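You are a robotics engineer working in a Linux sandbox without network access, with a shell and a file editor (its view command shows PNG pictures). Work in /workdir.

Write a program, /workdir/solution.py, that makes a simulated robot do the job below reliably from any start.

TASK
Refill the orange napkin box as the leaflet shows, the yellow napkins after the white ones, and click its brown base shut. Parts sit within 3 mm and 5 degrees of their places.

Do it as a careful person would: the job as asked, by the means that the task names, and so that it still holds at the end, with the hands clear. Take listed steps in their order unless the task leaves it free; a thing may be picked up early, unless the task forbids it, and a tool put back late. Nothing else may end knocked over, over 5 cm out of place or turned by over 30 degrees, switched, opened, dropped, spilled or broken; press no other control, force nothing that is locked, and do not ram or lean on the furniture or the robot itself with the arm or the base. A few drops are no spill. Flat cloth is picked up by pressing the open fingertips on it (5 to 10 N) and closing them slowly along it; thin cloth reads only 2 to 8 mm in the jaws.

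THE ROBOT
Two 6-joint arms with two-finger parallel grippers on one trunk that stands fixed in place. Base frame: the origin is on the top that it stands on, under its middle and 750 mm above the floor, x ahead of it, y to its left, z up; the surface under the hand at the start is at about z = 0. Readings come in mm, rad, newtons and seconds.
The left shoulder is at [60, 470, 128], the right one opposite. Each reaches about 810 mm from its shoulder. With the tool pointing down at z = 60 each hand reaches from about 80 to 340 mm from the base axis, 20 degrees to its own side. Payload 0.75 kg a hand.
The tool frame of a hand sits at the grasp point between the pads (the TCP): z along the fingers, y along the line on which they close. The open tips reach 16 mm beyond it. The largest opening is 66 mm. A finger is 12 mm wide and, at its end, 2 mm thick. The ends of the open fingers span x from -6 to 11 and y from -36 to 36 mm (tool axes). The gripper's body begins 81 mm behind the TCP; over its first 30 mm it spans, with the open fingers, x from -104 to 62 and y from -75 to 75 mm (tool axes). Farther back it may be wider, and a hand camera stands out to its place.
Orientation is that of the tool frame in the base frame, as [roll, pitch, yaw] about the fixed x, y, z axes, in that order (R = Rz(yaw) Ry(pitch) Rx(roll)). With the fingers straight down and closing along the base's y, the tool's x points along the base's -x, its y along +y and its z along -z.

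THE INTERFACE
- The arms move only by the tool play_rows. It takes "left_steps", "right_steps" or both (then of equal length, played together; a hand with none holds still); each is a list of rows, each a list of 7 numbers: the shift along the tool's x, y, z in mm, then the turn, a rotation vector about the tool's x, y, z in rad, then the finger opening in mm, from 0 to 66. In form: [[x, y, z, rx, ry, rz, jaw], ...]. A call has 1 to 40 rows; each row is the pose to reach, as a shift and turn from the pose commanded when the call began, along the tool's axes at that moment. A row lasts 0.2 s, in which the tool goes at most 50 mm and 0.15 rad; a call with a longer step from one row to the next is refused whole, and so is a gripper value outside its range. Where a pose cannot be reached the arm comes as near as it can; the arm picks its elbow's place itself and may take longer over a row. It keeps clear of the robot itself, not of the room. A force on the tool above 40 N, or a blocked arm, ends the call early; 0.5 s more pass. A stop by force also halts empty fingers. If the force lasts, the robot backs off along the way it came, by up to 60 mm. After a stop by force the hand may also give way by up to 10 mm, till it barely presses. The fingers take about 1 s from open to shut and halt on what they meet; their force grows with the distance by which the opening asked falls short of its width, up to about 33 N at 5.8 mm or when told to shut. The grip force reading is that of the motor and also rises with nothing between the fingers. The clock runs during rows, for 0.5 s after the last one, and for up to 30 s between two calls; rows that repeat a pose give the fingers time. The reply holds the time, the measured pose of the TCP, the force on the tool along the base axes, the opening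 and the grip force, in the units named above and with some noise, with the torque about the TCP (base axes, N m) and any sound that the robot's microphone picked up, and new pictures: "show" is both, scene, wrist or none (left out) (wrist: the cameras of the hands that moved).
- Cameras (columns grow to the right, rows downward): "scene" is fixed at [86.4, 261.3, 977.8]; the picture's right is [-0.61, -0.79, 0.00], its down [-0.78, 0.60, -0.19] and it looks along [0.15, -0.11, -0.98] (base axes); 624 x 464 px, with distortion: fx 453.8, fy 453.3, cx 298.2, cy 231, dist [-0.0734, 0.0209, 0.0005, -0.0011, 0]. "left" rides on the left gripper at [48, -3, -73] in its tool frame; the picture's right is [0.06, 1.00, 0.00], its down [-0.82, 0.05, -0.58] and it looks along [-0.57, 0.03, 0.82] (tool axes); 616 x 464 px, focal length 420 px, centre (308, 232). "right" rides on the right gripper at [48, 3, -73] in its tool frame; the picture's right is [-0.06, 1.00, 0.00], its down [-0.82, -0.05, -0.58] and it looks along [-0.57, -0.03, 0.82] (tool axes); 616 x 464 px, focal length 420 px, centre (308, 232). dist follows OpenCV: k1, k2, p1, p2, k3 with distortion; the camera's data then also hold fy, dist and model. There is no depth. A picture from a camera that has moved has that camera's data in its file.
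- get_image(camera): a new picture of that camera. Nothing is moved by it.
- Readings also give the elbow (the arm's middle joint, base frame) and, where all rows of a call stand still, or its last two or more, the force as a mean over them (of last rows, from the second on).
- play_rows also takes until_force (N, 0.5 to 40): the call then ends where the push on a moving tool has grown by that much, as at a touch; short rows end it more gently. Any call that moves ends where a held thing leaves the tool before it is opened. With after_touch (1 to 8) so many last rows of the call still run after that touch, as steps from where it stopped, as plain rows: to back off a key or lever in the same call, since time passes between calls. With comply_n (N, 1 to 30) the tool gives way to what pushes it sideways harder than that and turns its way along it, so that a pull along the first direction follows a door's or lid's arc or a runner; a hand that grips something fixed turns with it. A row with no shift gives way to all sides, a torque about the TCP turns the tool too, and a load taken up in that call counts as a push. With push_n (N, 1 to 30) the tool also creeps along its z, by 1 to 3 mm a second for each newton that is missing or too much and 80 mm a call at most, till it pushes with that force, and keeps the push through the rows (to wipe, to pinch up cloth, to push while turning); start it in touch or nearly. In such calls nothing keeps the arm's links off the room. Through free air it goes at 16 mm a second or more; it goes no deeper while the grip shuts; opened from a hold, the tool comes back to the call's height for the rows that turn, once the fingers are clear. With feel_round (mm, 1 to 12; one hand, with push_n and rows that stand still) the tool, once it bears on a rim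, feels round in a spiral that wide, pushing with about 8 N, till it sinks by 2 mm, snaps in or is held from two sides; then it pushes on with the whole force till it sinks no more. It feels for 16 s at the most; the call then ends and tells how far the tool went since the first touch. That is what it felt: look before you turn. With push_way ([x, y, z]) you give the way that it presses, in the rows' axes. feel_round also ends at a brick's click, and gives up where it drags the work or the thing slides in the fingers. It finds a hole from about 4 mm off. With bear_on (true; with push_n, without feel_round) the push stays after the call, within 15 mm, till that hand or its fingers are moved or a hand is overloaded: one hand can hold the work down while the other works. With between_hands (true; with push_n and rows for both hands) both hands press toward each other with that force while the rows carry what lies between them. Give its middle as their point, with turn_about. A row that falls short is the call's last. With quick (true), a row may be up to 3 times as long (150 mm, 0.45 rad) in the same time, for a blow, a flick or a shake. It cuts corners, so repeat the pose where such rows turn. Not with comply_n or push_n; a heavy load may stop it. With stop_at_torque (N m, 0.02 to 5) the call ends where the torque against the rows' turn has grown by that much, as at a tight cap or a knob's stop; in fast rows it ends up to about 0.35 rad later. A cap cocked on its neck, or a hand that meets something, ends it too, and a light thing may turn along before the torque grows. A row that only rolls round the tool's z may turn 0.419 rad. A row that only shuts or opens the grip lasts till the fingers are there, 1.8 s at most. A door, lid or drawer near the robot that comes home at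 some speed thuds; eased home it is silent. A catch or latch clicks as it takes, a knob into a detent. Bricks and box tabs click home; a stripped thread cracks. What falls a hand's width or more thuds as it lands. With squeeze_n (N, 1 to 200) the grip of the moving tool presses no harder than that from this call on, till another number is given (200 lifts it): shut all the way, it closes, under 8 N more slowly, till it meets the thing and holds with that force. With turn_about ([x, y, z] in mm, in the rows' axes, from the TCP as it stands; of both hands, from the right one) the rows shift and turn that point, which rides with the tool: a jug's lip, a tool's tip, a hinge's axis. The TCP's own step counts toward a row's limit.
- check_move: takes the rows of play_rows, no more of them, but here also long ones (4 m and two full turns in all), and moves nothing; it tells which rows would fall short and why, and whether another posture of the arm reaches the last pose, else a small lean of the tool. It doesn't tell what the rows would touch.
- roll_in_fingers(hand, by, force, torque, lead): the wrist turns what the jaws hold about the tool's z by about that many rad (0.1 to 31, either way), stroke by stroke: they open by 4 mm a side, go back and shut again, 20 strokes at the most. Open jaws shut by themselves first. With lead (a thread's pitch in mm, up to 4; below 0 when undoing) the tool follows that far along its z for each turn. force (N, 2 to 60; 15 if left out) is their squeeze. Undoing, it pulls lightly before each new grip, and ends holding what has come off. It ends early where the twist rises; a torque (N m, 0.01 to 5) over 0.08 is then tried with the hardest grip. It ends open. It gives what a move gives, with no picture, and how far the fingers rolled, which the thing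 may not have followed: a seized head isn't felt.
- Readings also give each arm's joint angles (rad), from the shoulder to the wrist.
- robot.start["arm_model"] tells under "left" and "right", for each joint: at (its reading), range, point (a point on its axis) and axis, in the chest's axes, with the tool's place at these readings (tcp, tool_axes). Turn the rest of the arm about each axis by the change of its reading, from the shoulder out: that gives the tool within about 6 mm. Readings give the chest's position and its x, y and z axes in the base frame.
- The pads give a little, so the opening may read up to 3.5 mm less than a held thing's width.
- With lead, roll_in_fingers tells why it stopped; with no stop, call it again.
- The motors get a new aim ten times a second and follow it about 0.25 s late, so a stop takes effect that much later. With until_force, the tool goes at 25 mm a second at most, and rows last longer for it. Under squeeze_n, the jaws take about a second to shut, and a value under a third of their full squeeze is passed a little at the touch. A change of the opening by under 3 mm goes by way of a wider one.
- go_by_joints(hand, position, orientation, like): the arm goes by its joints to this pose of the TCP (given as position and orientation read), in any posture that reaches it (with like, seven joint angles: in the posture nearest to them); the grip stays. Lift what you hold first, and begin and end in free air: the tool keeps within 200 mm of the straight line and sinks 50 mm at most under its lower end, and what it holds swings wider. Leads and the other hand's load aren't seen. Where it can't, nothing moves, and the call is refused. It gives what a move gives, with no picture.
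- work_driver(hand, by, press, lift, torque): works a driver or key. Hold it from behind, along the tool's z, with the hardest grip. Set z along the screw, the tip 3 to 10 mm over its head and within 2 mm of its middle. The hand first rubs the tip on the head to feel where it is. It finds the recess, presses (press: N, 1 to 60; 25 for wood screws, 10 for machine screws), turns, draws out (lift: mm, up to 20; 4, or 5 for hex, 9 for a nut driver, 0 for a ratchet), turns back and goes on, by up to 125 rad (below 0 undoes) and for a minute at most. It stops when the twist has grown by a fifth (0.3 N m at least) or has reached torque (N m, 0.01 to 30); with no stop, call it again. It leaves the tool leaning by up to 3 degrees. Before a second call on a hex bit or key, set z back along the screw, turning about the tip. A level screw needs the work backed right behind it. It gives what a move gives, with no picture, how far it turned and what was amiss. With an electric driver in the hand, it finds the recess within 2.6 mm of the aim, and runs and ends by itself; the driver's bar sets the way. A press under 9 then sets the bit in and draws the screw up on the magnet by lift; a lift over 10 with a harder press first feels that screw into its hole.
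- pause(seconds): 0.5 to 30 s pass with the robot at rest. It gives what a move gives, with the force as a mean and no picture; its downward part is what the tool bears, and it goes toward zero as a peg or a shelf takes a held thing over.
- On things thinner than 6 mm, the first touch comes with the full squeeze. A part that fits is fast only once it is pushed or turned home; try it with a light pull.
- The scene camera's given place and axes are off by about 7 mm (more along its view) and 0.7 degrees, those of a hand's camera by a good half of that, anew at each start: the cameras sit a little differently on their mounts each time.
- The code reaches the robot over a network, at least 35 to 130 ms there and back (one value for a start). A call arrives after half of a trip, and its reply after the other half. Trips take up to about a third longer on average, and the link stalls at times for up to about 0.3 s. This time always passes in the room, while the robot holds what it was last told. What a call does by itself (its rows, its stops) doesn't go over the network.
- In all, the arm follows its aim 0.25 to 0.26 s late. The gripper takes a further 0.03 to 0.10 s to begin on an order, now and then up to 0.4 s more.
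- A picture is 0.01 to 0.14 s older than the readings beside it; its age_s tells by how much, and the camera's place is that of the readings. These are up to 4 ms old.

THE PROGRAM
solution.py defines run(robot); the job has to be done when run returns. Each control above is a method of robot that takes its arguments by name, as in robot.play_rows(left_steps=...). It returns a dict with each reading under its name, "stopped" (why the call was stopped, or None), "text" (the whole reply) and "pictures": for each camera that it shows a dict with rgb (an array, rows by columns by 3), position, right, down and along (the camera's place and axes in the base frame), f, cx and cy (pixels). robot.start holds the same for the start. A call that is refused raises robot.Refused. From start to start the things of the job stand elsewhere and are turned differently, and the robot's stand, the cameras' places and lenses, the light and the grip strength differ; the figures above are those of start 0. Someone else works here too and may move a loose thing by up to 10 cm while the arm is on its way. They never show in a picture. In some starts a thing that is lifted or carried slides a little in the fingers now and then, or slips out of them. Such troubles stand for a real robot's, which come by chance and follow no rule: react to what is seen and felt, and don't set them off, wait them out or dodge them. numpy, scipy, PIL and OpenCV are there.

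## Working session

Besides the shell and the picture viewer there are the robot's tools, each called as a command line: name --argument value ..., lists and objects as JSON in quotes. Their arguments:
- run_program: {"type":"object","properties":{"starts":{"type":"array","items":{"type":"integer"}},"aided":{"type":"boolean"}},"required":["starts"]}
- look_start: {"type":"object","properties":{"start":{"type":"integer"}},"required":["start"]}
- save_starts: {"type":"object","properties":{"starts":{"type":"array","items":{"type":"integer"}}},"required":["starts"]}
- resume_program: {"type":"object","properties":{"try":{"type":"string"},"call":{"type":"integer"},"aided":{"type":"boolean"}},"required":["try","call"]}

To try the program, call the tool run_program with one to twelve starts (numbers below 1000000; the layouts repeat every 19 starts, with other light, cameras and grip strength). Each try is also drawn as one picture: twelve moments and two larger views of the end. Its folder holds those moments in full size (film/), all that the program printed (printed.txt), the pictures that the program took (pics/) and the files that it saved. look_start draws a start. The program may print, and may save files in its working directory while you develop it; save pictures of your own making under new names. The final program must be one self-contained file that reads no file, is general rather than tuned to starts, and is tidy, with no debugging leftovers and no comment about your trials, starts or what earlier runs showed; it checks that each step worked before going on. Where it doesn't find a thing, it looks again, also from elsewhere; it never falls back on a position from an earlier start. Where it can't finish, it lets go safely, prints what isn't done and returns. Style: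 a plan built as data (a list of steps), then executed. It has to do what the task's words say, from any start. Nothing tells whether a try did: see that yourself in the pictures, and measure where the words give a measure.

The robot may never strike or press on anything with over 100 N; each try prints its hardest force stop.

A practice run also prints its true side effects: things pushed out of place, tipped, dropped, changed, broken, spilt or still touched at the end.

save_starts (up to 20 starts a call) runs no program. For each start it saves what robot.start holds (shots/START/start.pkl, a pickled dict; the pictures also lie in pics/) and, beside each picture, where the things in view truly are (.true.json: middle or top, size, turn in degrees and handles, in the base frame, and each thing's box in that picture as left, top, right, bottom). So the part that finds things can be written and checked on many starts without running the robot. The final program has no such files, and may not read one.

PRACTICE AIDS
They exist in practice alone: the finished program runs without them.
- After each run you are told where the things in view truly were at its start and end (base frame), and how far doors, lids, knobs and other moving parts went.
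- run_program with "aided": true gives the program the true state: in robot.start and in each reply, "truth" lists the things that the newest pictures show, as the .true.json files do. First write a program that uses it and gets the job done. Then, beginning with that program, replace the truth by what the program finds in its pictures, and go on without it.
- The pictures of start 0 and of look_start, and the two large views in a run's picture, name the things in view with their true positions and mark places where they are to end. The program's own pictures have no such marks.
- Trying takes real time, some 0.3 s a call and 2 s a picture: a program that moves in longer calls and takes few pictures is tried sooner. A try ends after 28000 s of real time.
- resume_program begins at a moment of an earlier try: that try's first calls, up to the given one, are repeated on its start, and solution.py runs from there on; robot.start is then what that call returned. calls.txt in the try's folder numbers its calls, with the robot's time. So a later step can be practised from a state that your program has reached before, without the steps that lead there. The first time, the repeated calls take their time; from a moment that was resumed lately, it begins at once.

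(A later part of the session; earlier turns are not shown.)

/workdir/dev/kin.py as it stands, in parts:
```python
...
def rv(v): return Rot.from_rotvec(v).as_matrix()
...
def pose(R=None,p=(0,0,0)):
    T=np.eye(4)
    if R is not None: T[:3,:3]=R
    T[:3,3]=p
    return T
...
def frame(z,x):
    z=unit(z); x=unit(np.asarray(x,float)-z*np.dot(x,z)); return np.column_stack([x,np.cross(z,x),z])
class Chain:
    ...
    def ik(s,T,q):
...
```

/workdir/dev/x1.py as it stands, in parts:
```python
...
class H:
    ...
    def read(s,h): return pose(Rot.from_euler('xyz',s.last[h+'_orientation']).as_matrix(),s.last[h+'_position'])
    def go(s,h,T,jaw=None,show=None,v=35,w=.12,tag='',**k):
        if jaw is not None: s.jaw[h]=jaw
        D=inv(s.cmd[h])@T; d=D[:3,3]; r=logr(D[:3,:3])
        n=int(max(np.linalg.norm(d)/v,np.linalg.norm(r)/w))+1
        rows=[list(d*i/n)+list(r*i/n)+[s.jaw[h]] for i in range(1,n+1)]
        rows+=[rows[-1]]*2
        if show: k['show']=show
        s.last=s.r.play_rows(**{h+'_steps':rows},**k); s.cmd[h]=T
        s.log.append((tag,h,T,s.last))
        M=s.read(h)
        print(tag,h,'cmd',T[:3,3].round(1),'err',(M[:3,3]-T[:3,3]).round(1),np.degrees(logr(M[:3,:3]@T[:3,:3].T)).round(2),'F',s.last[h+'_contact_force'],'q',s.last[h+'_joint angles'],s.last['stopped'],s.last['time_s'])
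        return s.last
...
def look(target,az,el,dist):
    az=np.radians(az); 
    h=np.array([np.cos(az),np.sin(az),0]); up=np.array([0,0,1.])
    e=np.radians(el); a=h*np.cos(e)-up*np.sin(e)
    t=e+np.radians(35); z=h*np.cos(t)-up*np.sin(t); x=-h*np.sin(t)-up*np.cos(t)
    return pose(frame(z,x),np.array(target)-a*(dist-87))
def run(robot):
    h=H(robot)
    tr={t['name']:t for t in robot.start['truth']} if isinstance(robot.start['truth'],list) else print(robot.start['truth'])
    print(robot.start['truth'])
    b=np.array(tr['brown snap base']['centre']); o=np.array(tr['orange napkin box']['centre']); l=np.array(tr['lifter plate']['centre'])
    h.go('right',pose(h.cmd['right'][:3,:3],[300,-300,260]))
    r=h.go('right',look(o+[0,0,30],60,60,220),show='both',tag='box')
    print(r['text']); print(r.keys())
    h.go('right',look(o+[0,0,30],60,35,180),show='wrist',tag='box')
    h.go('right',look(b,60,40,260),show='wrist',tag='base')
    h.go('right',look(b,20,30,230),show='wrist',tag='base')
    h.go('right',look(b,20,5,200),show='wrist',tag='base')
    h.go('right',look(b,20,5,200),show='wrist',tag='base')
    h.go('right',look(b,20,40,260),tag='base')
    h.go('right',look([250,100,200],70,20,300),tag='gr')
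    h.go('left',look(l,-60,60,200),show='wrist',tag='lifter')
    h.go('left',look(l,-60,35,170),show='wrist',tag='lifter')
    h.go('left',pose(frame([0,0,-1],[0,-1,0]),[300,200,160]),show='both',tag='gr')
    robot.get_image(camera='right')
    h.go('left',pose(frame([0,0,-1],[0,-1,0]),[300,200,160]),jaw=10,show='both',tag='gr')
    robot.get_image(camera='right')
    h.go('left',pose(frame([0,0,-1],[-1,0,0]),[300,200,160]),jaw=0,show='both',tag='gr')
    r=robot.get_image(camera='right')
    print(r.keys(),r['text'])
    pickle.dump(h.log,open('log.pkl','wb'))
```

```bash
cd /workdir; ls -R runs/003_start0 | head -70; head -c 5000 runs/003_start0/printed.txt | tail -c 2600; cat runs/003_start0/calls.txt | head -5
cat > dev/sheet.py <<'E'
import sys,glob
from PIL import Image,ImageDraw
def sheet(files,out,cols=3,scale=1,rot=True):
    w,h=int(624*scale),int(464*scale)
    im=Image.new('RGB',(w*min(cols,len(files)),h*((len(files)+cols-1)//cols)))
    for i,f in enumerate(files):
        a=Image.open(f).convert('RGB')
        if rot and ('left' in f or 'right' in f): a=a.rotate(180)
        a=a.resize((w,h),Image.LANCZOS); ImageDraw.Draw(a).text((3,3),f.split('/')[-1],fill=(0,255,0))
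        im.paste(a,(w*(i%cols),h*(i//cols)))
    im.save(out)
if __name__=='__main__':
    sheet(sys.argv[4:],sys.argv[1],int(sys.argv[2]),float(sys.argv[3]))
E
python3 dev/sheet.py v/a.png 3 1 $(ls runs/003_start0/pics/*right.png | tail -n +2)
```

```text
runs/003_start0:
calls.txt
film
film.png
log.pkl
pics
printed.txt
solution.py

runs/003_start0/film:
00_0s.png
01_6s.png
02_6s.png
03_12s.png
04_17s.png
05_23s.png
06_23s.png
07_29s.png
08_31s.png
09_35s.png
10_35s.png
11_35s.png

runs/003_start0/pics:
000_left.json
000_left.png
000_right.json
000_right.png
000_scene.json
000_scene.png
002_right.json
002_right.png
002_scene.json
002_scene.png
003_right.json
003_right.png
004_right.json
004_right.png
005_right.json
005_right.png
007_right.json
007_right.png
008_right.json
008_right.png
012_left.json
012_left.png
014_left.json
014_left.png
015_left.json
015_left.png
015_scene.json
015_scene.png
016_right.json
016_right.png
017_left.json
017_left.png
017_scene.json
017_scene.png
018_right.json
018_right.png
019_left.json
019_left.png
019_scene.json
019_scene.png
020_right.json
020_right.png
  2.9] [ 0.5  -0.19 -0.5 ] F [-3.1, -5.4, -1.8] q [1.014, 0.188, 0.0, 1.497, 0.0, 1.536, -0.026] None 5.7
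time_s: 5.7
left_position: [295.1, 414.1, 329.8]
left_orientation: [3.138, -0.005, 3.14]
left_contact_force: [-0.9, -0.2, -0.5]
left_mean force: [-0.01, 0.43, -0.16]
left_torque: [0.0, 0.04, -0.02]
left_grip_width: 65.8
left_gripper_force: 0.1
left_joint angles: [0.234, -0.328, 0.0, 1.566, -0.002, 1.911, 0.23]
left_elbow: [23.0, 476.5, 433.9]
right_position: [269.7, -133.0, 178.1]
right_orientation: [3.14, -0.078, -2.103]
right_contact_force: [-3.1, -5.4, -1.8]
right_mean force: [-3.06, -5.47, -1.98]
right_torque: [-0.07, 0.04, -0.03]
right_grip_width: 66.0
right_gripper_force: 0.1
right_joint angles: [1.014, 0.188, 0.0, 1.497, 0.0, 1.536, -0.026]
right_elbow: [122.0, -373.1, 408.1]
right joints allow a turn about the tool's z of: [2.967, -2.967]
chest position: [-0.0, -0.1, 128.1]
chest axes: [[1.0, 0.0, 0.0], [0.0, 1.0, 0.0], [0.0, 0.0, 1.0]]
dict_keys(['stopped', 'text', 'time_s', 'left_position', 'left_orientation', 'left_contact_force', 'left_mean force', 'left_torque', 'left_grip_width', 'left_gripper_force', 'left_joint angles', 'left_elbow', 'right_position', 'right_orientation', 'right_contact_force', 'right_mean force', 'right_torque', 'right_grip_width', 'right_gripper_force', 'right_joint angles', 'right_elbow', "right joints allow a turn about the tool's z of", 'chest position', 'chest axes', 'truth', 'pictures'])
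box right cmd [ 266.9 -138.   113.3] err [-1.3  0.9 -3.7] [-0.55  0.42 -0.18] F [4.0, 4.7, -0.4] q [1.011, -0.014, 0.0, 2.035, 0.017, 0.785, -0.044] None 7.5
base right cmd [259.7  37.2 147.2] err [ 1.2 -4.   4.9] [ 0.41 -0.46  0.08] F [-2.2, -8.4, -2.3] q [1.208, 0.475, 0.0, 1.173, -0.049, 1.227, 0.169] None 9.6
base right cmd [209.6 109.6 107.5] err [ 0.5 -1.6  4.1] [ 0.44 -0.37  0.17] F [-0.6, -11.2, -1.3] q [1.443, 0.775, 0.0, 0.826, -0.4, 1.342, 1.147] None 11.8
base right cmd [220.2 113.5  45.8] err [1.6 0.6 8.7] [ 0.61 -0.35 -0.22] F [-0.1, 2.3, 3.5] q [1.539, 0.787, 0.0, 1.18, -0.984, 1.033, 1.672] None 13.6
base right cmd [220.2 113.5  45.8] err [1.4 0.5 8.3] [ 0.53 -0.32 -0.25] F [0.8, 1.0, 2.5] q [1.539, 0.787, 0.0, 1.18, -0.984, 1.033, 1.672] None 14.7
base right cmd [201.5 106.7 147.2] err [-1.6 -0.7  5. ] [ 0.38 -0.79  0.11] F [-1.9, -8.1, -2.3] q [1.412, 0.93, 0.0, 0.353, -0.243, 1.716, 1.009] None 16.9
gr right cmd [181.5 -88.1 272.9] err [-2.   0.7 -2.2] [-0.57 -0.42 -0.13] F [0.9, 5.2, 3.0] q [1.292, -0.237, 0.0, 1.803, -0.059, 0.974, 0.086] None 19.6
lifter left cmd [268.8 355.9 112.9] err [ 4.4 -1.2 15.5] [-1 2.8 s play_rows
2 5.7 s play_rows
3 7.5 s play_rows
4 9.6 s play_rows
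5 11.8 s play_rows
```

View /workdir/v/a.png

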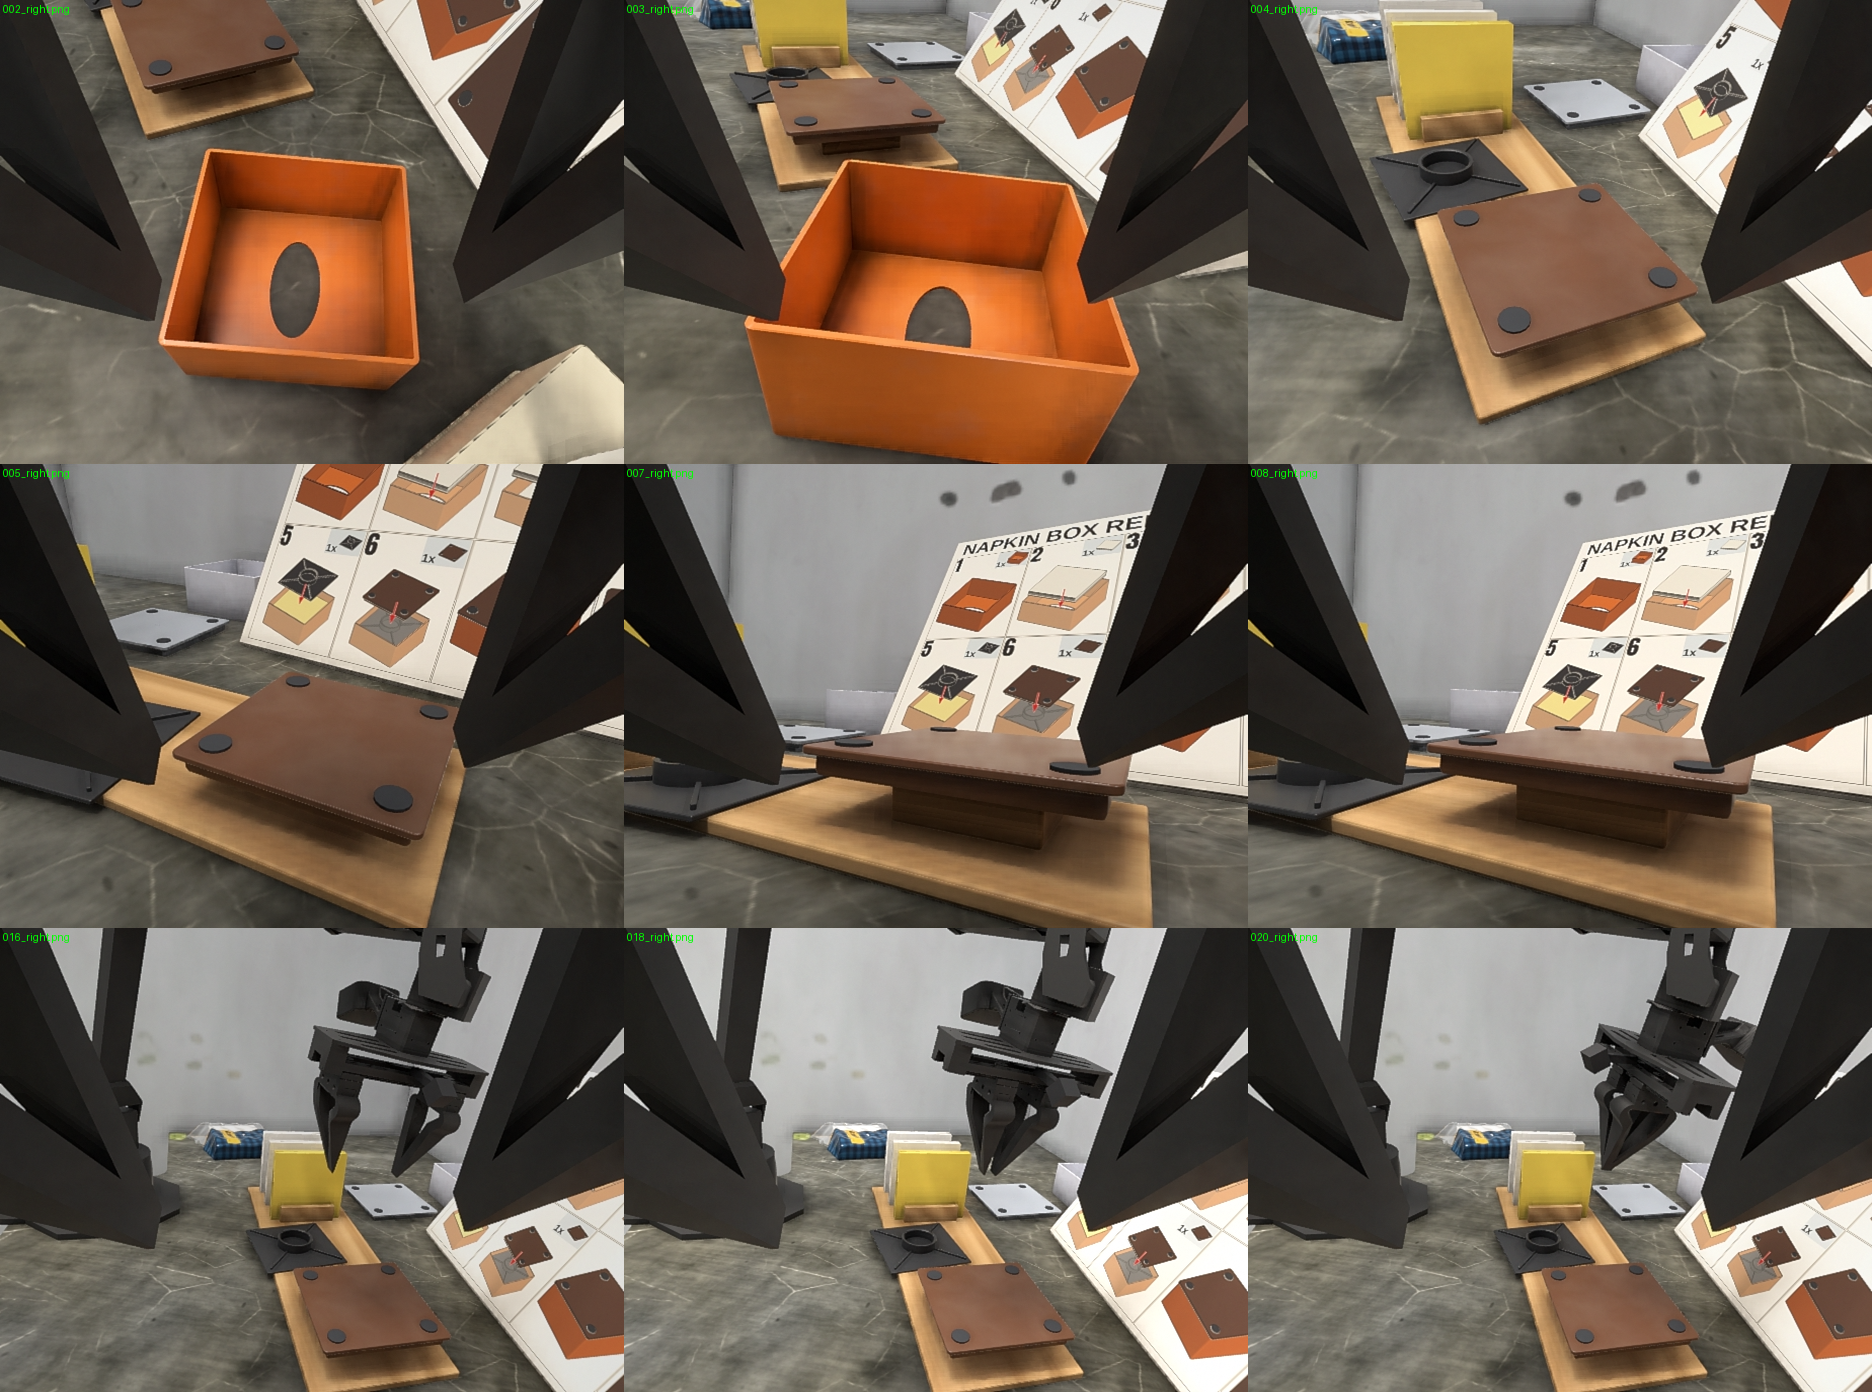

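```bash
cd /workdir; python3 - <<'E'
from PIL import Image
P='runs/003_start0/pics/'
im=Image.new('RGB',(1848,1264))
im.paste(Image.open(P+'007_right.png').rotate(180).crop((0,240,540,400)).resize((1080,320),Image.LANCZOS),(0,0))
im.paste(Image.open(P+'004_right.png').rotate(180).crop((100,120,300,240)).resize((760,456),Image.LANCZOS),(1085,0))
for i,f in enumerate(['016','018','020']):
    im.paste(Image.open(P+f+'_right.png').rotate(180).crop((290,40,510,270)).resize((440,460),Image.LANCZOS),(440*i,330))
for i,f in enumerate(['014','017','019']):
    im.paste(Image.open(P+f+'_left.png').rotate(180),(616*i,800))
im.save('v/a.png')
import pickle
L=pickle.load(open('runs/003_start0/log.pkl','rb'))
print(L[1][3]['truth'][:2])
print(L[9][3]['text'])
E
```

```text
[{'name': 'orange napkin box', 'centre': [305.0, -72.0, 30.0], 'size': [116.0, 116.0, 60.0], 'yaw': -120.0, 'tilt': 0, 'foot_top_z': [0.0, 60.0]}, {'name': 'white napkin wad', 'centre': [334.0, 483.0, 61.0], 'size': [105.0, 105.0, 14.0], 'yaw': -90.0, 'tilt': 90, 'foot_top_z': [8.0, 113.0]}]
time_s: 22.5
left_position: [273.2, 354.7, 128.4]
left_orientation: [3.117, -0.061, 2.128]
left_contact_force: [-1.4, -1.0, 5.4]
left_mean force: [-5.05, -0.29, 27.31]
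left_torque: [0.14, -0.24, -0.01]
left_grip_width: 65.7
left_gripper_force: 0.1
left_joint angles: [0.538, -0.295, 0.0, 2.224, -0.054, 1.258, -0.459]
left_elbow: [35.6, 486.5, 433.4]
right_position: [179.3, -87.6, 270.5]
right_orientation: [-3.133, 0.604, -1.916]
right_contact_force: [-0.2, 0.5, 0.4]
right_mean force: [0.28, 4.94, 2.14]
right_torque: [-0.06, 0.02, 0.02]
right_grip_width: 66.0
right_gripper_force: 0.0
right_joint angles: [1.292, -0.237, 0.0, 1.805, -0.058, 0.974, 0.086]
right_elbow: [56.3, -483.4, 432.5]
left joints allow a turn about the tool's z of: [2.443, -3.491]
chest position: [-0.0, -0.1, 128.1]
chest axes: [[1.0, 0.0, 0.0001], [0.0, 1.0, 0.0001], [-0.0001, -0.0001, 1.0]]
stops so far: 1, the hardest at 40 N
stopped in row 11 (left hand): the force on the tool passed its limit at 40 N (the readings are from after the stop); the commanded pose is now the measured one
```

View /workdir/v/a.png

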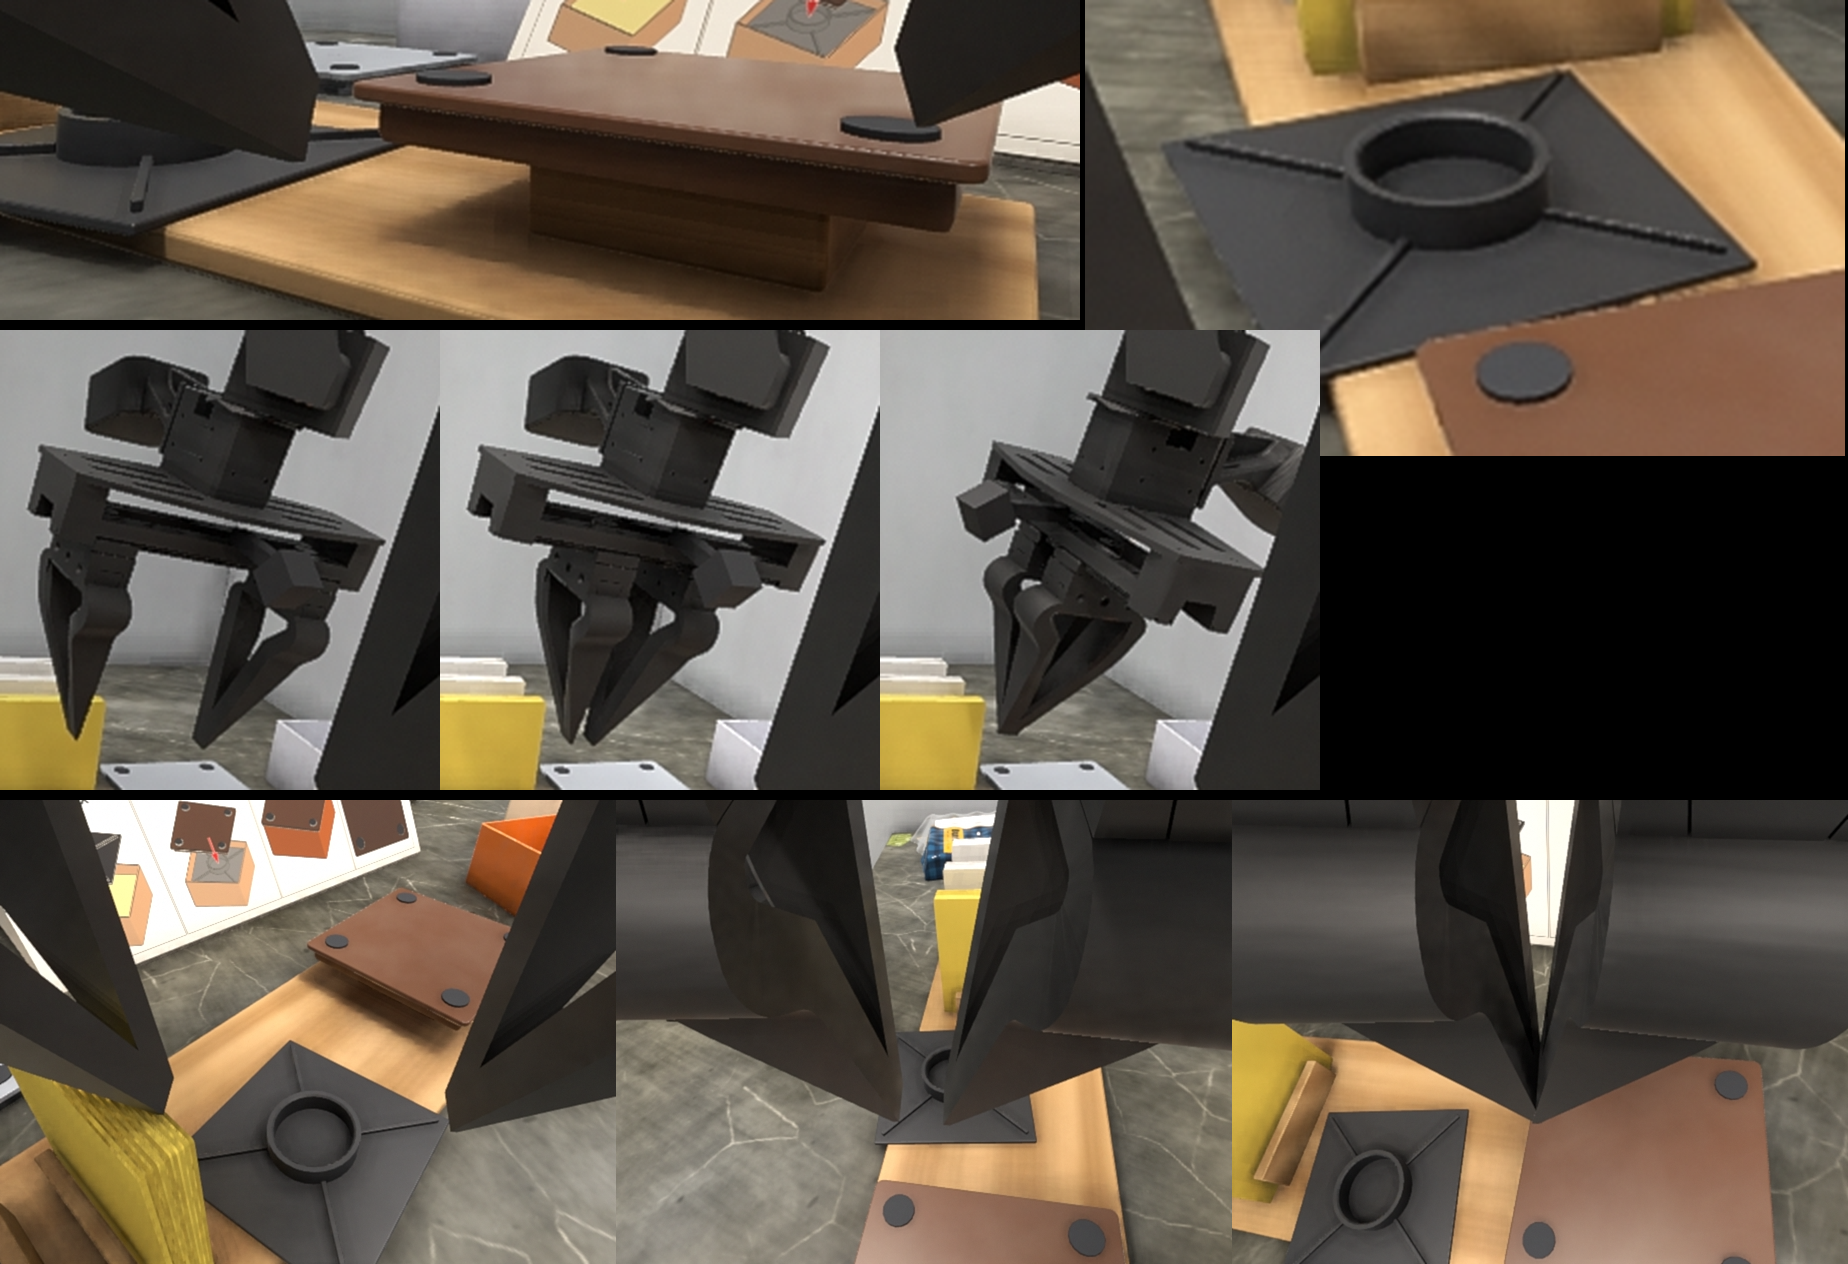

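```bash
cd /workdir; python3 - <<'E'
s=open('dev/x1.py').read()
head=s[:s.index('def run(robot)')]
head=head.replace("        print(tag,h,","        if s.last['stopped']: print(tag,h,")
open('dev/xh.py','w').write(head)
E
cat > dev/x2.py <<'E'
def roll(T,a): return T@pose(rv([0,0,np.radians(a)]))
def run(robot):
    h=H(robot); rng=np.random.default_rng(1)
    tr={t['name']:t for t in robot.start['truth']}
    b=np.array(tr['brown snap base']['centre']); o=np.array(tr['orange napkin box']['centre']); l=np.array(tr['lifter plate']['centre'])
    y=np.array(tr['yellow napkin wad']['centre'])
    h.go('right',pose(h.cmd['right'][:3,:3],[300,-300,280]))
    for az,el,d in [(60,55,240),(30,50,260),(90,50,260),(60,70,260),(60,40,280),(110,55,240),(10,60,240),(60,55,240),(60,55,320),(60,55,200),(60,55,240)]:
        h.go('right',look(o+[0,0,30],az,el,d),show='wrist',tag='box')
    T=h.cmd['right']
    for i in range(24):
        T2=T.copy(); T2[:3,3]+=rng.normal(size=3)*[2,5,10][i%3]; T2[:3,:3]=rv(rng.normal(size=3)*.015)@T[:3,:3]
        h.go('right',T2,tag='fr',show='wrist' if i%3==2 else None)
    h.go('right',look(b,50,55,220),show='wrist',tag='base')
    h.go('right',look(b,70,40,240),show='wrist',tag='base')
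    h.go('right',pose(h.cmd['right'][:3,:3],[300,-350,300]))
    h.go('left',pose(h.cmd['left'][:3,:3],[280,350,300]))
    for az,el,d in [(0,65,260),(0,50,260),(-20,60,230)]:
        h.go('left',look(y+[0,48,40],az,el,d),show='wrist',tag='wad')
    for az,el,d in [(0,65,320),(-60,60,320),(-80,60,320)]:
        h.go('left',look(l,az,el,d),show='wrist',tag='lifter')
    for az,el,d in [(-70,55,240),(-40,50,260),(-90,40,260)]:
        h.go('left',look(b,az,el,d),show='wrist',tag='base')
    for az,el,d in [(-70,45,260),(-40,40,260),(-100,35,280),(-70,25,320),(-70,40,220)]:
        h.go('left',look(o+[0,0,30],az,el,d),show='wrist',tag='box')
    for a in(-45,-90,0,45,90):
        T=pose(frame([.25,-.66,-.7],[0,0,-1]),o+[-30,80,150])
        h.go('left',roll(T,a),show='wrist',tag='box')
    T=h.cmd['left']
    for i in range(24):
        T2=T.copy(); T2[:3,3]+=rng.normal(size=3)*[2,5,10][i%3]; T2[:3,:3]=rv(rng.normal(size=3)*.015)@T[:3,:3]
        h.go('left',T2,tag='fr',show='wrist' if i%3==2 else None)
    pickle.dump((robot.start,h.log),open('log.pkl','wb'))
E
cat dev/kin.py dev/xh.py dev/x2.py > solution.py
```

```text
(no output)
```

run_program --starts '[0,1,7]' --aided true

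```text
start 0: the program ran to its end; ended at 136 s after 83 calls; force stops 0; side effects: none; picture: runs/004_start0/film.png
truly, at the start (base frame, mm): orange napkin box middle [305.0, -72.0, 30.0], turned -120.0 degrees; white napkin wad middle [334.0, 483.0, 61.0], turned -90.0 degrees; white napkin wad middle [333.0, 435.0, 61.0], turned -90.0 degrees; yellow napkin wad middle [332.0, 388.0, 61.0], turned -90.0 degrees; lifter plate middle [297.0, 307.0, 15.0], turned -174.0 degrees; brown snap base middle [326.0, 152.0, 36.0], turned -91.0 degrees; standing paper napkin middle [349.0, -240.0, 90.0], its own corners [[348.0, -208.0, 40.0], [353.0, -272.0, 40.0], [355.0, -282.0, 138.0], [342.0, -198.0, 138.0]], 8% lying open; full napkin box middle [350.0, -240.0, 35.0], turned -82.0 degrees; full napkin box base middle [350.0, -240.0, 7.0], turned -82.0 degrees; napkin box leaflet middle [581.0, 111.0, 133.0], turned -98.0 degrees; refill board middle [330.0, 294.0, 19.0], turned -91.0 degrees; napkin box base middle [504.0, 435.0, 7.0], turned -88.0 degrees; salt shaker middle [570.0, -200.0, 44.0], turned -90.0 degrees; pepper shaker middle [580.0, -270.0, 44.0], turned -90.0 degrees
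truly, at the end (base frame, mm): orange napkin box middle [305.0, -72.0, 30.0], turned -120.0 degrees; white napkin wad middle [334.0, 483.0, 61.0], turned -90.0 degrees; white napkin wad middle [333.0, 435.0, 61.0], turned -90.0 degrees; yellow napkin wad middle [332.0, 388.0, 61.0], turned -90.0 degrees; lifter plate middle [297.0, 307.0, 15.0], turned -174.0 degrees; brown snap base middle [326.0, 152.0, 36.0], turned -91.0 degrees; standing paper napkin middle [349.0, -240.0, 90.0], its own corners [[348.0, -208.0, 40.0], [353.0, -272.0, 40.0], [355.0, -282.0, 138.0], [342.0, -198.0, 138.0]], 8% lying open; full napkin box middle [350.0, -240.0, 35.0], turned -82.0 degrees; boxed napkin stack middle [350.0, -240.0, 22.0]; full napkin box base middle [350.0, -240.0, 7.0], turned -82.0 degrees; refill board middle [330.0, 294.0, 19.0], turned -91.0 degrees; open paper napkin middle [340.0, -480.0, 1.0], its own corners [[243.0, -368.0, 0.0], [228.0, -577.0, 0.0], [437.0, -592.0, 0.0], [452.0, -383.0, 0.0]], 100% lying open; napkin box leaflet middle [581.0, 111.0, 133.0], turned -98.0 degrees; sponge middle [560.0, -410.0, 16.0]; salt shaker middle [570.0, -200.0, 44.0], turned -90.0 degrees; pepper shaker middle [580.0, -270.0, 44.0], turned -90.0 degrees

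start 1: the program ran to its end; ended at 136 s after 83 calls; force stops 0; side effects: none; picture: runs/004_start1/film.png
truly, at the start (base frame, mm): orange napkin box middle [273.0, -48.0, 30.0], turned -103.0 degrees; white napkin wad middle [271.0, 496.0, 61.0], turned -94.0 degrees; white napkin wad middle [269.0, 448.0, 61.0], turned -94.0 degrees; yellow napkin wad middle [265.0, 400.0, 61.0], turned -94.0 degrees; lifter plate middle [290.0, 279.0, 15.0], turned 156.0 degrees; brown snap base middle [252.0, 165.0, 36.0], turned -93.0 degrees; spray bottle middle [540.0, -560.0, 135.0], turned 110.0 degrees; napkin box base middle [442.0, 490.0, 7.0], turned -98.0 degrees; sponge middle [510.0, -410.0, 16.0]; open paper napkin middle [290.0, -480.0, 1.0], its own corners [[193.0, -368.0, 0.0], [178.0, -577.0, 0.0], [387.0, -592.0, 0.0], [402.0, -383.0, 0.0]], 100% lying open; standing paper napkin middle [299.0, -240.0, 90.0], its own corners [[298.0, -208.0, 40.0], [303.0, -272.0, 40.0], [305.0, -282.0, 138.0], [292.0, -198.0, 138.0]], 8% lying open; pepper shaker middle [530.0, -270.0, 44.0], turned -90.0 degrees; full napkin box middle [300.0, -240.0, 35.0], turned -82.0 degrees; refill board middle [260.0, 306.0, 19.0], turned -93.0 degrees; napkin box middle [593.0, 443.0, 30.0], turned -105.0 degrees; boxed napkin stack middle [300.0, -240.0, 22.0]
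truly, at the end (base frame, mm): orange napkin box middle [273.0, -48.0, 30.0], turned -103.0 degrees; white napkin wad middle [271.0, 496.0, 61.0], turned -94.0 degrees; white napkin wad middle [269.0, 448.0, 61.0], turned -94.0 degrees; yellow napkin wad middle [265.0, 400.0, 61.0], turned -94.0 degrees; lifter plate middle [290.0, 279.0, 15.0], turned 156.0 degrees; brown snap base middle [252.0, 165.0, 36.0], turned -93.0 degrees; standing paper napkin middle [299.0, -240.0, 90.0], its own corners [[298.0, -208.0, 40.0], [303.0, -272.0, 40.0], [305.0, -282.0, 138.0], [292.0, -198.0, 138.0]], 8% lying open; napkin box leaflet middle [499.0, 109.0, 133.0], turned -94.0 degrees; full napkin box middle [300.0, -240.0, 35.0], turned -82.0 degrees; refill board middle [260.0, 306.0, 19.0], turned -93.0 degrees; boxed napkin stack middle [300.0, -240.0, 22.0]; open paper napkin middle [290.0, -480.0, 1.0], its own corners [[193.0, -368.0, 0.0], [178.0, -577.0, 0.0], [387.0, -592.0, 0.0], [402.0, -383.0, 0.0]], 100% lying open; full napkin box base middle [300.0, -240.0, 7.0], turned -82.0 degrees; sponge middle [510.0, -410.0, 16.0]; spray bottle middle [540.0, -560.0, 135.0], turned 110.0 degrees; pepper shaker middle [530.0, -270.0, 44.0], turned -90.0 degrees

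start 7: the program ran to its end; ended at 135 s after 83 calls; force stops 0; side effects: none; picture: runs/004_start7/film.png
truly, at the start (base frame, mm): orange napkin box middle [260.0, -104.0, 30.0], turned 80.0 degrees; white napkin wad middle [262.0, 437.0, 61.0], turned -88.0 degrees; white napkin wad middle [264.0, 389.0, 61.0], turned -89.0 degrees; yellow napkin wad middle [266.0, 341.0, 61.0], turned -89.0 degrees; lifter plate middle [293.0, 250.0, 15.0], turned -123.0 degrees; brown snap base middle [276.0, 106.0, 36.0], turned -88.0 degrees; sponge middle [510.0, -460.0, 16.0]; spray bottle middle [540.0, -610.0, 135.0], turned 110.0 degrees; standing paper napkin middle [299.0, -290.0, 90.0], its own corners [[298.0, -258.0, 40.0], [303.0, -322.0, 40.0], [305.0, -332.0, 138.0], [292.0, -248.0, 138.0]], 8% lying open; spray bottle trigger middle [553.0, -644.0, 225.0], turned to -0.0 degrees (shut 0.0, open 20.0); open paper napkin middle [290.0, -530.0, 1.0], its own corners [[193.0, -418.0, 0.0], [178.0, -627.0, 0.0], [387.0, -642.0, 0.0], [402.0, -433.0, 0.0]], 100% lying open; full napkin box middle [300.0, -290.0, 35.0], turned -82.0 degrees; pepper shaker middle [530.0, -320.0, 44.0], turned -90.0 degrees; boxed napkin stack middle [300.0, -290.0, 22.0]; full napkin box base middle [300.0, -290.0, 7.0], turned -82.0 degrees; salt shaker middle [520.0, -250.0, 44.0], turned -90.0 degrees
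truly, at the end (base frame, mm): orange napkin box middle [260.0, -104.0, 30.0], turned 80.0 degrees; white napkin wad middle [262.0, 437.0, 61.0], turned -88.0 degrees; white napkin wad middle [264.0, 389.0, 61.0], turned -89.0 degrees; yellow napkin wad middle [266.0, 341.0, 61.0], turned -89.0 degrees; lifter plate middle [293.0, 250.0, 15.0], turned -123.0 degrees; brown snap base middle [276.0, 106.0, 36.0], turned -88.0 degrees; standing paper napkin middle [299.0, -290.0, 90.0], its own corners [[298.0, -258.0, 40.0], [303.0, -322.0, 40.0], [305.0, -332.0, 138.0], [292.0, -248.0, 138.0]], 8% lying open; full napkin box middle [300.0, -290.0, 35.0], turned -82.0 degrees; napkin box leaflet middle [501.0, 39.0, 133.0], turned -89.0 degrees; boxed napkin stack middle [300.0, -290.0, 22.0]; refill board middle [270.0, 248.0, 19.0], turned -88.0 degrees; full napkin box base middle [300.0, -290.0, 7.0], turned -82.0 degrees; pepper shaker middle [530.0, -320.0, 44.0], turned -90.0 degrees; open paper napkin middle [290.0, -530.0, 1.0], its own corners [[193.0, -418.0, 0.0], [178.0, -627.0, 0.0], [387.0, -642.0, 0.0], [402.0, -433.0, 0.0]], 100% lying open; salt shaker middle [520.0, -250.0, 44.0], turned -90.0 degrees; sponge middle [510.0, -460.0, 16.0]
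truly, parts that move: spray bottle trigger turns from 0 (shut) to 20 (open) degrees: -0 at the start, -0 to -0 on the way, -0 at the end
```

```bash
cd /workdir; cat > dev/an1.py <<'E'
import sys; sys.path.insert(0,'dev')
from kin import *
import pickle
import numpy as np
np.set_printoptions(precision=2,suppress=True,linewidth=200)
for s in [0,1,7]:
    st,L=pickle.load(open(f'runs/004_start{s}/log.pkl','rb'))
    for hand in ['right','left']:
        ch=Chain(st,hand); prev=None; rows=[]
        print('start',s,hand,{k:(round(p['f'],1),p['cx'],p['cy'],p['rgb'].shape,p.get('dist')) for k,p in st['pictures'].items() if k==hand})
        for tag,h,T,r in L:
            if h!=hand: continue
            q0=np.array(r[h+'_joint angles'])
            M=pose(Rot.from_euler('xyz',r[h+'_orientation']).as_matrix(),r[h+'_position'])
            qm,e1=ch.ik(M,q0); qc,e2=ch.ik(T,q0)
            if prev is not None:
                rows.append(np.r_[(qm-prev)[ch.idx],(qc-qm)[ch.idx],(qm-q0)[ch.idx]]*1000)
                if s==0 and hand=='right' and (tag=='fr' and len(rows)<26 or len(rows)<5): print(tag,'moved',rows[-1][:6].round(0),'cmd-meas',rows[-1][6:12].round(1),'F',r[h+'_mean force'])
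            prev=qm
        rows=np.array(rows)
        print(' fk-vs-reading',rows[:,12:].std(0))
        for j in range(6):
            p=rows[rows[:,j]>2,6+j]; n=rows[rows[:,j]<-2,6+j]
            print('  j',j,'pos %.1f +-%.1f  neg %.1f +-%.1f'%(p.mean(),p.std(),n.mean(),n.std()))
E
python3 dev/an1.py
```

```text
start 0 right {'right': (420.1, 308.0, 232.0, (464, 616, 3), None)}
box moved [ 398.  253.   18.   -7. -291. -643.] cmd-meas [  1.8  18.5 -14.3  -1.8   2.8  -6.6] F [-2.72, -4.91, -1.95]
box moved [179. -39.  49. -54. -61. 705.] cmd-meas [ -0.2 -11.2  -0.4  -1.8  -0.   -2.4] F [2.62, 6.16, 1.92]
box moved [ -358.   -16.    -7.   114.     3. -1422.] cmd-meas [  0.9  19.9 -11.8  -2.2   4.4  -2.4] F [-3.54, -3.6, -2.15]
box moved [ 185.  339. -546.  -70.  533.  714.] cmd-meas [  1.3  17.9 -11.7   1.2   6.6   0.2] F [-3.47, -6.52, -3.48]
fr moved [  0.  -1. -14.  -1.  30.  -6.] cmd-meas [ -1.3   9.7 -13.4  -1.9  10.3  -4.4] F [-2.36, -2.55, -3.12]
fr moved [  2.   2.   3.   2. -14.  -0.] cmd-meas [  5.  -12.6   6.2  -2.6  -4.4   2.5] F [3.31, 4.47, 1.52]
fr moved [  4. -25.  59.   2. -43.  12.] cmd-meas [ 4.4 -8.  -4.8 -2.5  7.2  5.7] F [4.43, 5.7, 1.46]
fr moved [ -9.   1. -42.   6.  49. -27.] cmd-meas [ -2.6  15.5 -10.    0.8   2.8  -3.5] F [-2.68, -3.77, -3.25]
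fr moved [ 13. -26.  57.  -8. -23.  23.] cmd-meas [ 6.9 -7.8 -2.4 -5.7  3.1  9.9] F [3.81, 5.79, 1.06]
fr moved [-88.  19. -36.  22. -17. -93.] cmd-meas [ 0.4 15.6 -8.4 -1.2 -5.1 -1.9] F [-3.14, -4.11, -1.75]
fr moved [ 76.  -2.   3. -36.   2.  99.] cmd-meas [ 6.4  1.7 -6.  -6.8 10.6  6.9] F [1.98, 3.13, 0.61]
fr moved [-4.  0. -1.  7. 15. -5.] cmd-meas [-1.9  5.8 -7.7  2.7  4.  -5.3] F [0.36, 1.94, -0.02]
fr moved [  1.  40. -77.   7.  41.   0.] cmd-meas [  1.5  25.  -19.   -2.8  10.   -1.3] F [-3.45, -4.75, -2.28]
fr moved [  2. -19.  54. -19. -32.   1.] cmd-meas [  2.9 -11.2   2.7  -2.4  -4.7   1.3] F [3.8, 5.92, 1.56]
fr moved [ 5. -2.  2.  5. -1.  3.] cmd-meas [  1.1  17.2 -10.3   2.5   6.    2.2] F [-0.73, -2.4, -1.16]
fr moved [ -4.  21.  -1.  23. -31.  -6.] cmd-meas [-3.7 16.7  3.1  3.8 -4.6 -6.6] F [-0.88, -0.22, 1.76]
fr moved [  2. -18.   3. -10.  13.  20.] cmd-meas [  2.1 -10.5   1.9  -1.2   5.4   1.9] F [3.8, 5.75, 0.57]
fr moved [  3. -11.   2. -19.   6.   3.] cmd-meas [ 3.6 -9.8  1.6 -4.   7.2  1.2] F [3.99, 5.8, 0.57]
 fk-vs-reading [0.76 0.92 1.14 0.64 1.1  0.86]
  j 0 pos 4.3 +-5.6  neg 13.9 +-53.9
  j 1 pos 16.4 +-7.2  neg 1.1 +-33.4
  j 2 pos -12.5 +-49.8  neg -5.8 +-23.7
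  j 3 pos -3.8 +-12.7  neg -3.1 +-2.3
  j 4 pos -0.8 +-22.4  neg 4.3 +-18.5
  j 5 pos 6.3 +-13.7  neg 11.6 +-52.7
start 0 left {'left': (420.1, 308.0, 232.0, (464, 616, 3), None)}
 fk-vs-reading [0.75 0.8  0.99 1.51 1.18 1.73]
  j 0 pos 0.6 +-3.0  neg -4.8 +-3.2
  j 1 pos 3.7 +-3.3  neg -22.7 +-10.8
  j 2 pos 3.7 +-5.2  neg -10.6 +-3.5
  j 3 pos 16.5 +-7.9  neg 13.5 +-10.5
  j 4 pos 0.5 +-3.9  neg -5.7 +-5.0
  j 5 pos -4.1 +-7.1  neg -12.2 +-7.6
start 1 right {'right': (420.1, 308.0, 232.0, (464, 616, 3), None)}
 fk-vs-reading [0.62 1.9  3.34 0.73 2.1  1.08]
  j 0 pos -3.3 +-7.0  neg 0.8 +-35.3
  j 1 pos 1.7 +-5.4  neg -23.1 +-26.8
  j 2 pos -7.4 +-40.7  neg -5.0 +-17.1
  j 3 pos 14.4 +-8.2  neg 13.2 +-2.8
  j 4 pos -5.0 +-16.0  neg -2.4 +-13.7
  j 5 pos -1.9 +-13.7  neg -1.3 +-36.6
start 1 left {'left': (420.1, 308.0, 232.0, (464, 616, 3), None)}
 fk-vs-reading [0.81 0.71 0.79 2.12 1.03 2.2 ]
  j 0 pos 1.1 +-4.0  neg -5.5 +-4.7
  j 1 pos 4.7 +-6.4  neg -17.4 +-15.7
  j 2 pos 2.1 +-7.7  neg -14.1 +-7.5
  j 3 pos 24.8 +-10.9  neg 16.3 +-12.7
  j 4 pos 1.9 +-5.5  neg -3.8 +-4.8
  j 5 pos -6.7 +-10.9  neg -16.8 +-9.9
start 7 right {'right': (420.1, 308.0, 232.0, (464, 616, 3), None)}
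 fk-vs-reading [0.69 0.87 1.01 0.76 0.9  0.86]
  j 0 pos -2.8 +-3.6  neg -7.3 +-3.0
  j 1 pos 3.5 +-2.8  neg -23.7 +-8.2
  j 2 pos 5.3 +-7.5  neg -10.9 +-8.7
  j 3 pos 16.9 +-2.8  neg 13.3 +-3.2
  j 4 pos 1.8 +-6.6  neg -6.8 +-3.9
  j 5 pos -4.3 +-5.0  neg -11.8 +-3.8
start 7 left {'left': (420.1, 308.0, 232.0, (464, 616, 3), None)}
 fk-vs-reading [0.8  0.77 0.92 1.73 0.99 1.83]
  j 0 pos -0.4 +-4.6  neg -4.5 +-3.0
  j 1 pos 6.9 +-6.4  neg -20.8 +-12.8
  j 2 pos 7.1 +-5.0  neg -7.0 +-6.7
  j 3 pos 15.3 +-9.3  neg 13.3 +-9.3
  j 4 pos -2.0 +-4.6  neg -8.0 +-5.7
  j 5 pos -6.9 +-9.8  neg -11.4 +-6.9
```

```bash
cd /workdir; python3 - <<'E'
import pickle,json,numpy as np,cv2
for s in range(19):
    st=pickle.load(open(f'shots/{s}/start.pkl','rb'))
    P=st['pictures']; p=P['scene']
    T={t['name']:t for t in json.load(open(f'shots/{s}/pics/000_scene.true.json'))['things']}
    def col(X):
        R=np.array([p['right'],p['down'],p['along']]); c=R@(np.array(X)-p['position'])
        u=cv2.projectPoints(c[None],np.zeros(3),np.zeros(3),np.array([[p['f'],0,p['cx']],[0,p.get('fy',p['f']),p['cy']],[0,0,1]]),np.array(p.get('dist',np.zeros(5))))[0].ravel()
        x,y=u.round().astype(int); return np.median(p['rgb'][y-1:y+2,x-1:x+2].reshape(-1,3),0).astype(int)
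    c=lambda n:np.array(T[n]['centre'])
    print(s,[(k[0],round(q['f']),q['rgb'].shape[:2],'dist' in q) for k,q in P.items()],'box',col(c('orange napkin box')+[30,30,-27]),'base',col(c('brown snap base')+[0,0,5]),'lift',col(c('lifter plate')+[0,33,-4]),'yel',col(c('yellow napkin wad')+[0,-5,45]),'tab',col([120,150,0]))
E
python3 dev/sheet.py v/a.png 4 .72 $(ls runs/004_start1/pics/*left.png | sed -n '2,10p;12p;15p;17p')
```

```text
0 [('s', 454, (464, 624), True), ('r', 420, (464, 616), False), ('l', 420, (464, 616), False)] box [82 82 82] base [114  84  70] lift [74 74 74] yel [218 196  89] tab [109 110 105]
1 [('s', 475, (464, 624), True), ('r', 420, (464, 616), False), ('l', 420, (464, 616), False)] box [167  83  36] base [104  75  58] lift [61 59 55] yel [170 144  56] tab [86 82 71]
2 [('s', 461, (464, 624), True), ('r', 420, (464, 616), False), ('l', 420, (464, 616), False)] box [160  79  34] base [95 70 55] lift [53 50 45] yel [151 134  65] tab [84 84 78]
3 [('s', 478, (464, 624), True), ('r', 420, (464, 616), False), ('l', 420, (464, 616), False)] box [202 109  60] base [116  89  76] lift [64 64 65] yel [170 147  58] tab [103 105  99]
4 [('s', 444, (464, 624), True), ('r', 420, (464, 616), False), ('l', 420, (464, 616), False)] box [177  91  40] base [103  76  63] lift [49 51 57] yel [174 153  65] tab [73 76 75]
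5 [('s', 459, (464, 624), True), ('r', 420, (464, 616), False), ('l', 420, (464, 616), False)] box [161  84  37] base [90 70 57] lift [48 51 52] yel [159 145  68] tab [76 79 75]
6 [('s', 474, (464, 624), True), ('r', 420, (464, 616), False), ('l', 420, (464, 616), False)] box [54 47 40] base [85 67 57] lift [37 41 45] yel [141 129  53] tab [76 84 83]
7 [('s', 459, (464, 624), True), ('r', 420, (464, 616), False), ('l', 420, (464, 616), False)] box [125  61  26] base [80 57 44] lift [40 41 41] yel [144 127  50] tab [64 65 59]
8 [('s', 459, (464, 624), True), ('r', 420, (464, 616), False), ('l', 420, (464, 616), False)] box [164  85  43] base [92 69 56] lift [43 45 47] yel [153 133  52] tab [71 73 70]
9 [('s', 507, (464, 624), True), ('r', 420, (464, 616), False), ('l', 420, (464, 616), False)] box [190 102  48] base [103  79  66] lift [71 76 80] yel [184 166  69] tab [86 90 89]
10 [('s', 587, (464, 624), True), ('r', 420, (464, 616), False), ('l', 420, (464, 616), False)] box [175  98  53] base [110  87  77] lift [65 67 69] yel [192 183  97] tab [78 86 88]
11 [('s', 450, (464, 624), True), ('r', 420, (464, 616), False), ('l', 420, (464, 616), False)] box [194  97  45] base [102  71  54] lift [39 37 34] yel [165 135  49] tab [81 78 70]
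12 [('s', 553, (464, 624), True), ('r', 420, (464, 616), False), ('l', 420, (464, 616), False)] box [153  82  43] base [92 70 58] lift [50 53 55] yel [163 145  58] tab [75 78 74]
13 [('s', 589, (464, 624), True), ('r', 420, (464, 616), False), ('l', 420, (464, 616), False)] box [137  58  15] base [106  76  61] lift [50 44 45] yel [168 161 143] tab [86 88 85]
14 [('s', 589, (464, 624), True), ('r', 420, (464, 616), False), ('l', 420, (464, 616), False)] box [175  90  47] base [99 70 56] lift [57 55 54] yel [193 162  66] tab [73 69 64]
15 [('s', 454, (464, 624), True), ('r', 420, (464, 616), False), ('l', 420, (464, 616), False)] box [138  70  37] base [87 65 55] lift [45 45 41] yel [84 77 48] tab [69 70 68]
16 [('s', 589, (464, 624), True), ('r', 420, (464, 616), False), ('l', 420, (464, 616), False)] box [184  88  32] base [96 68 54] lift [47 47 50] yel [165 141  57] tab [82 82 80]
17 [('s', 470, (464, 624), True), ('r', 420, (464, 616), False), ('l', 420, (464, 616), False)] box [144  78  40] base [84 64 53] lift [42 46 49] yel [144 129  51] tab [66 72 69]
18 [('s', 470, (464, 624), True), ('r', 420, (464, 616), False), ('l', 420, (464, 616), False)] box [181  99  51] base [95 75 65] lift [46 50 51] yel [143 128  53] tab [91 97 96]
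```

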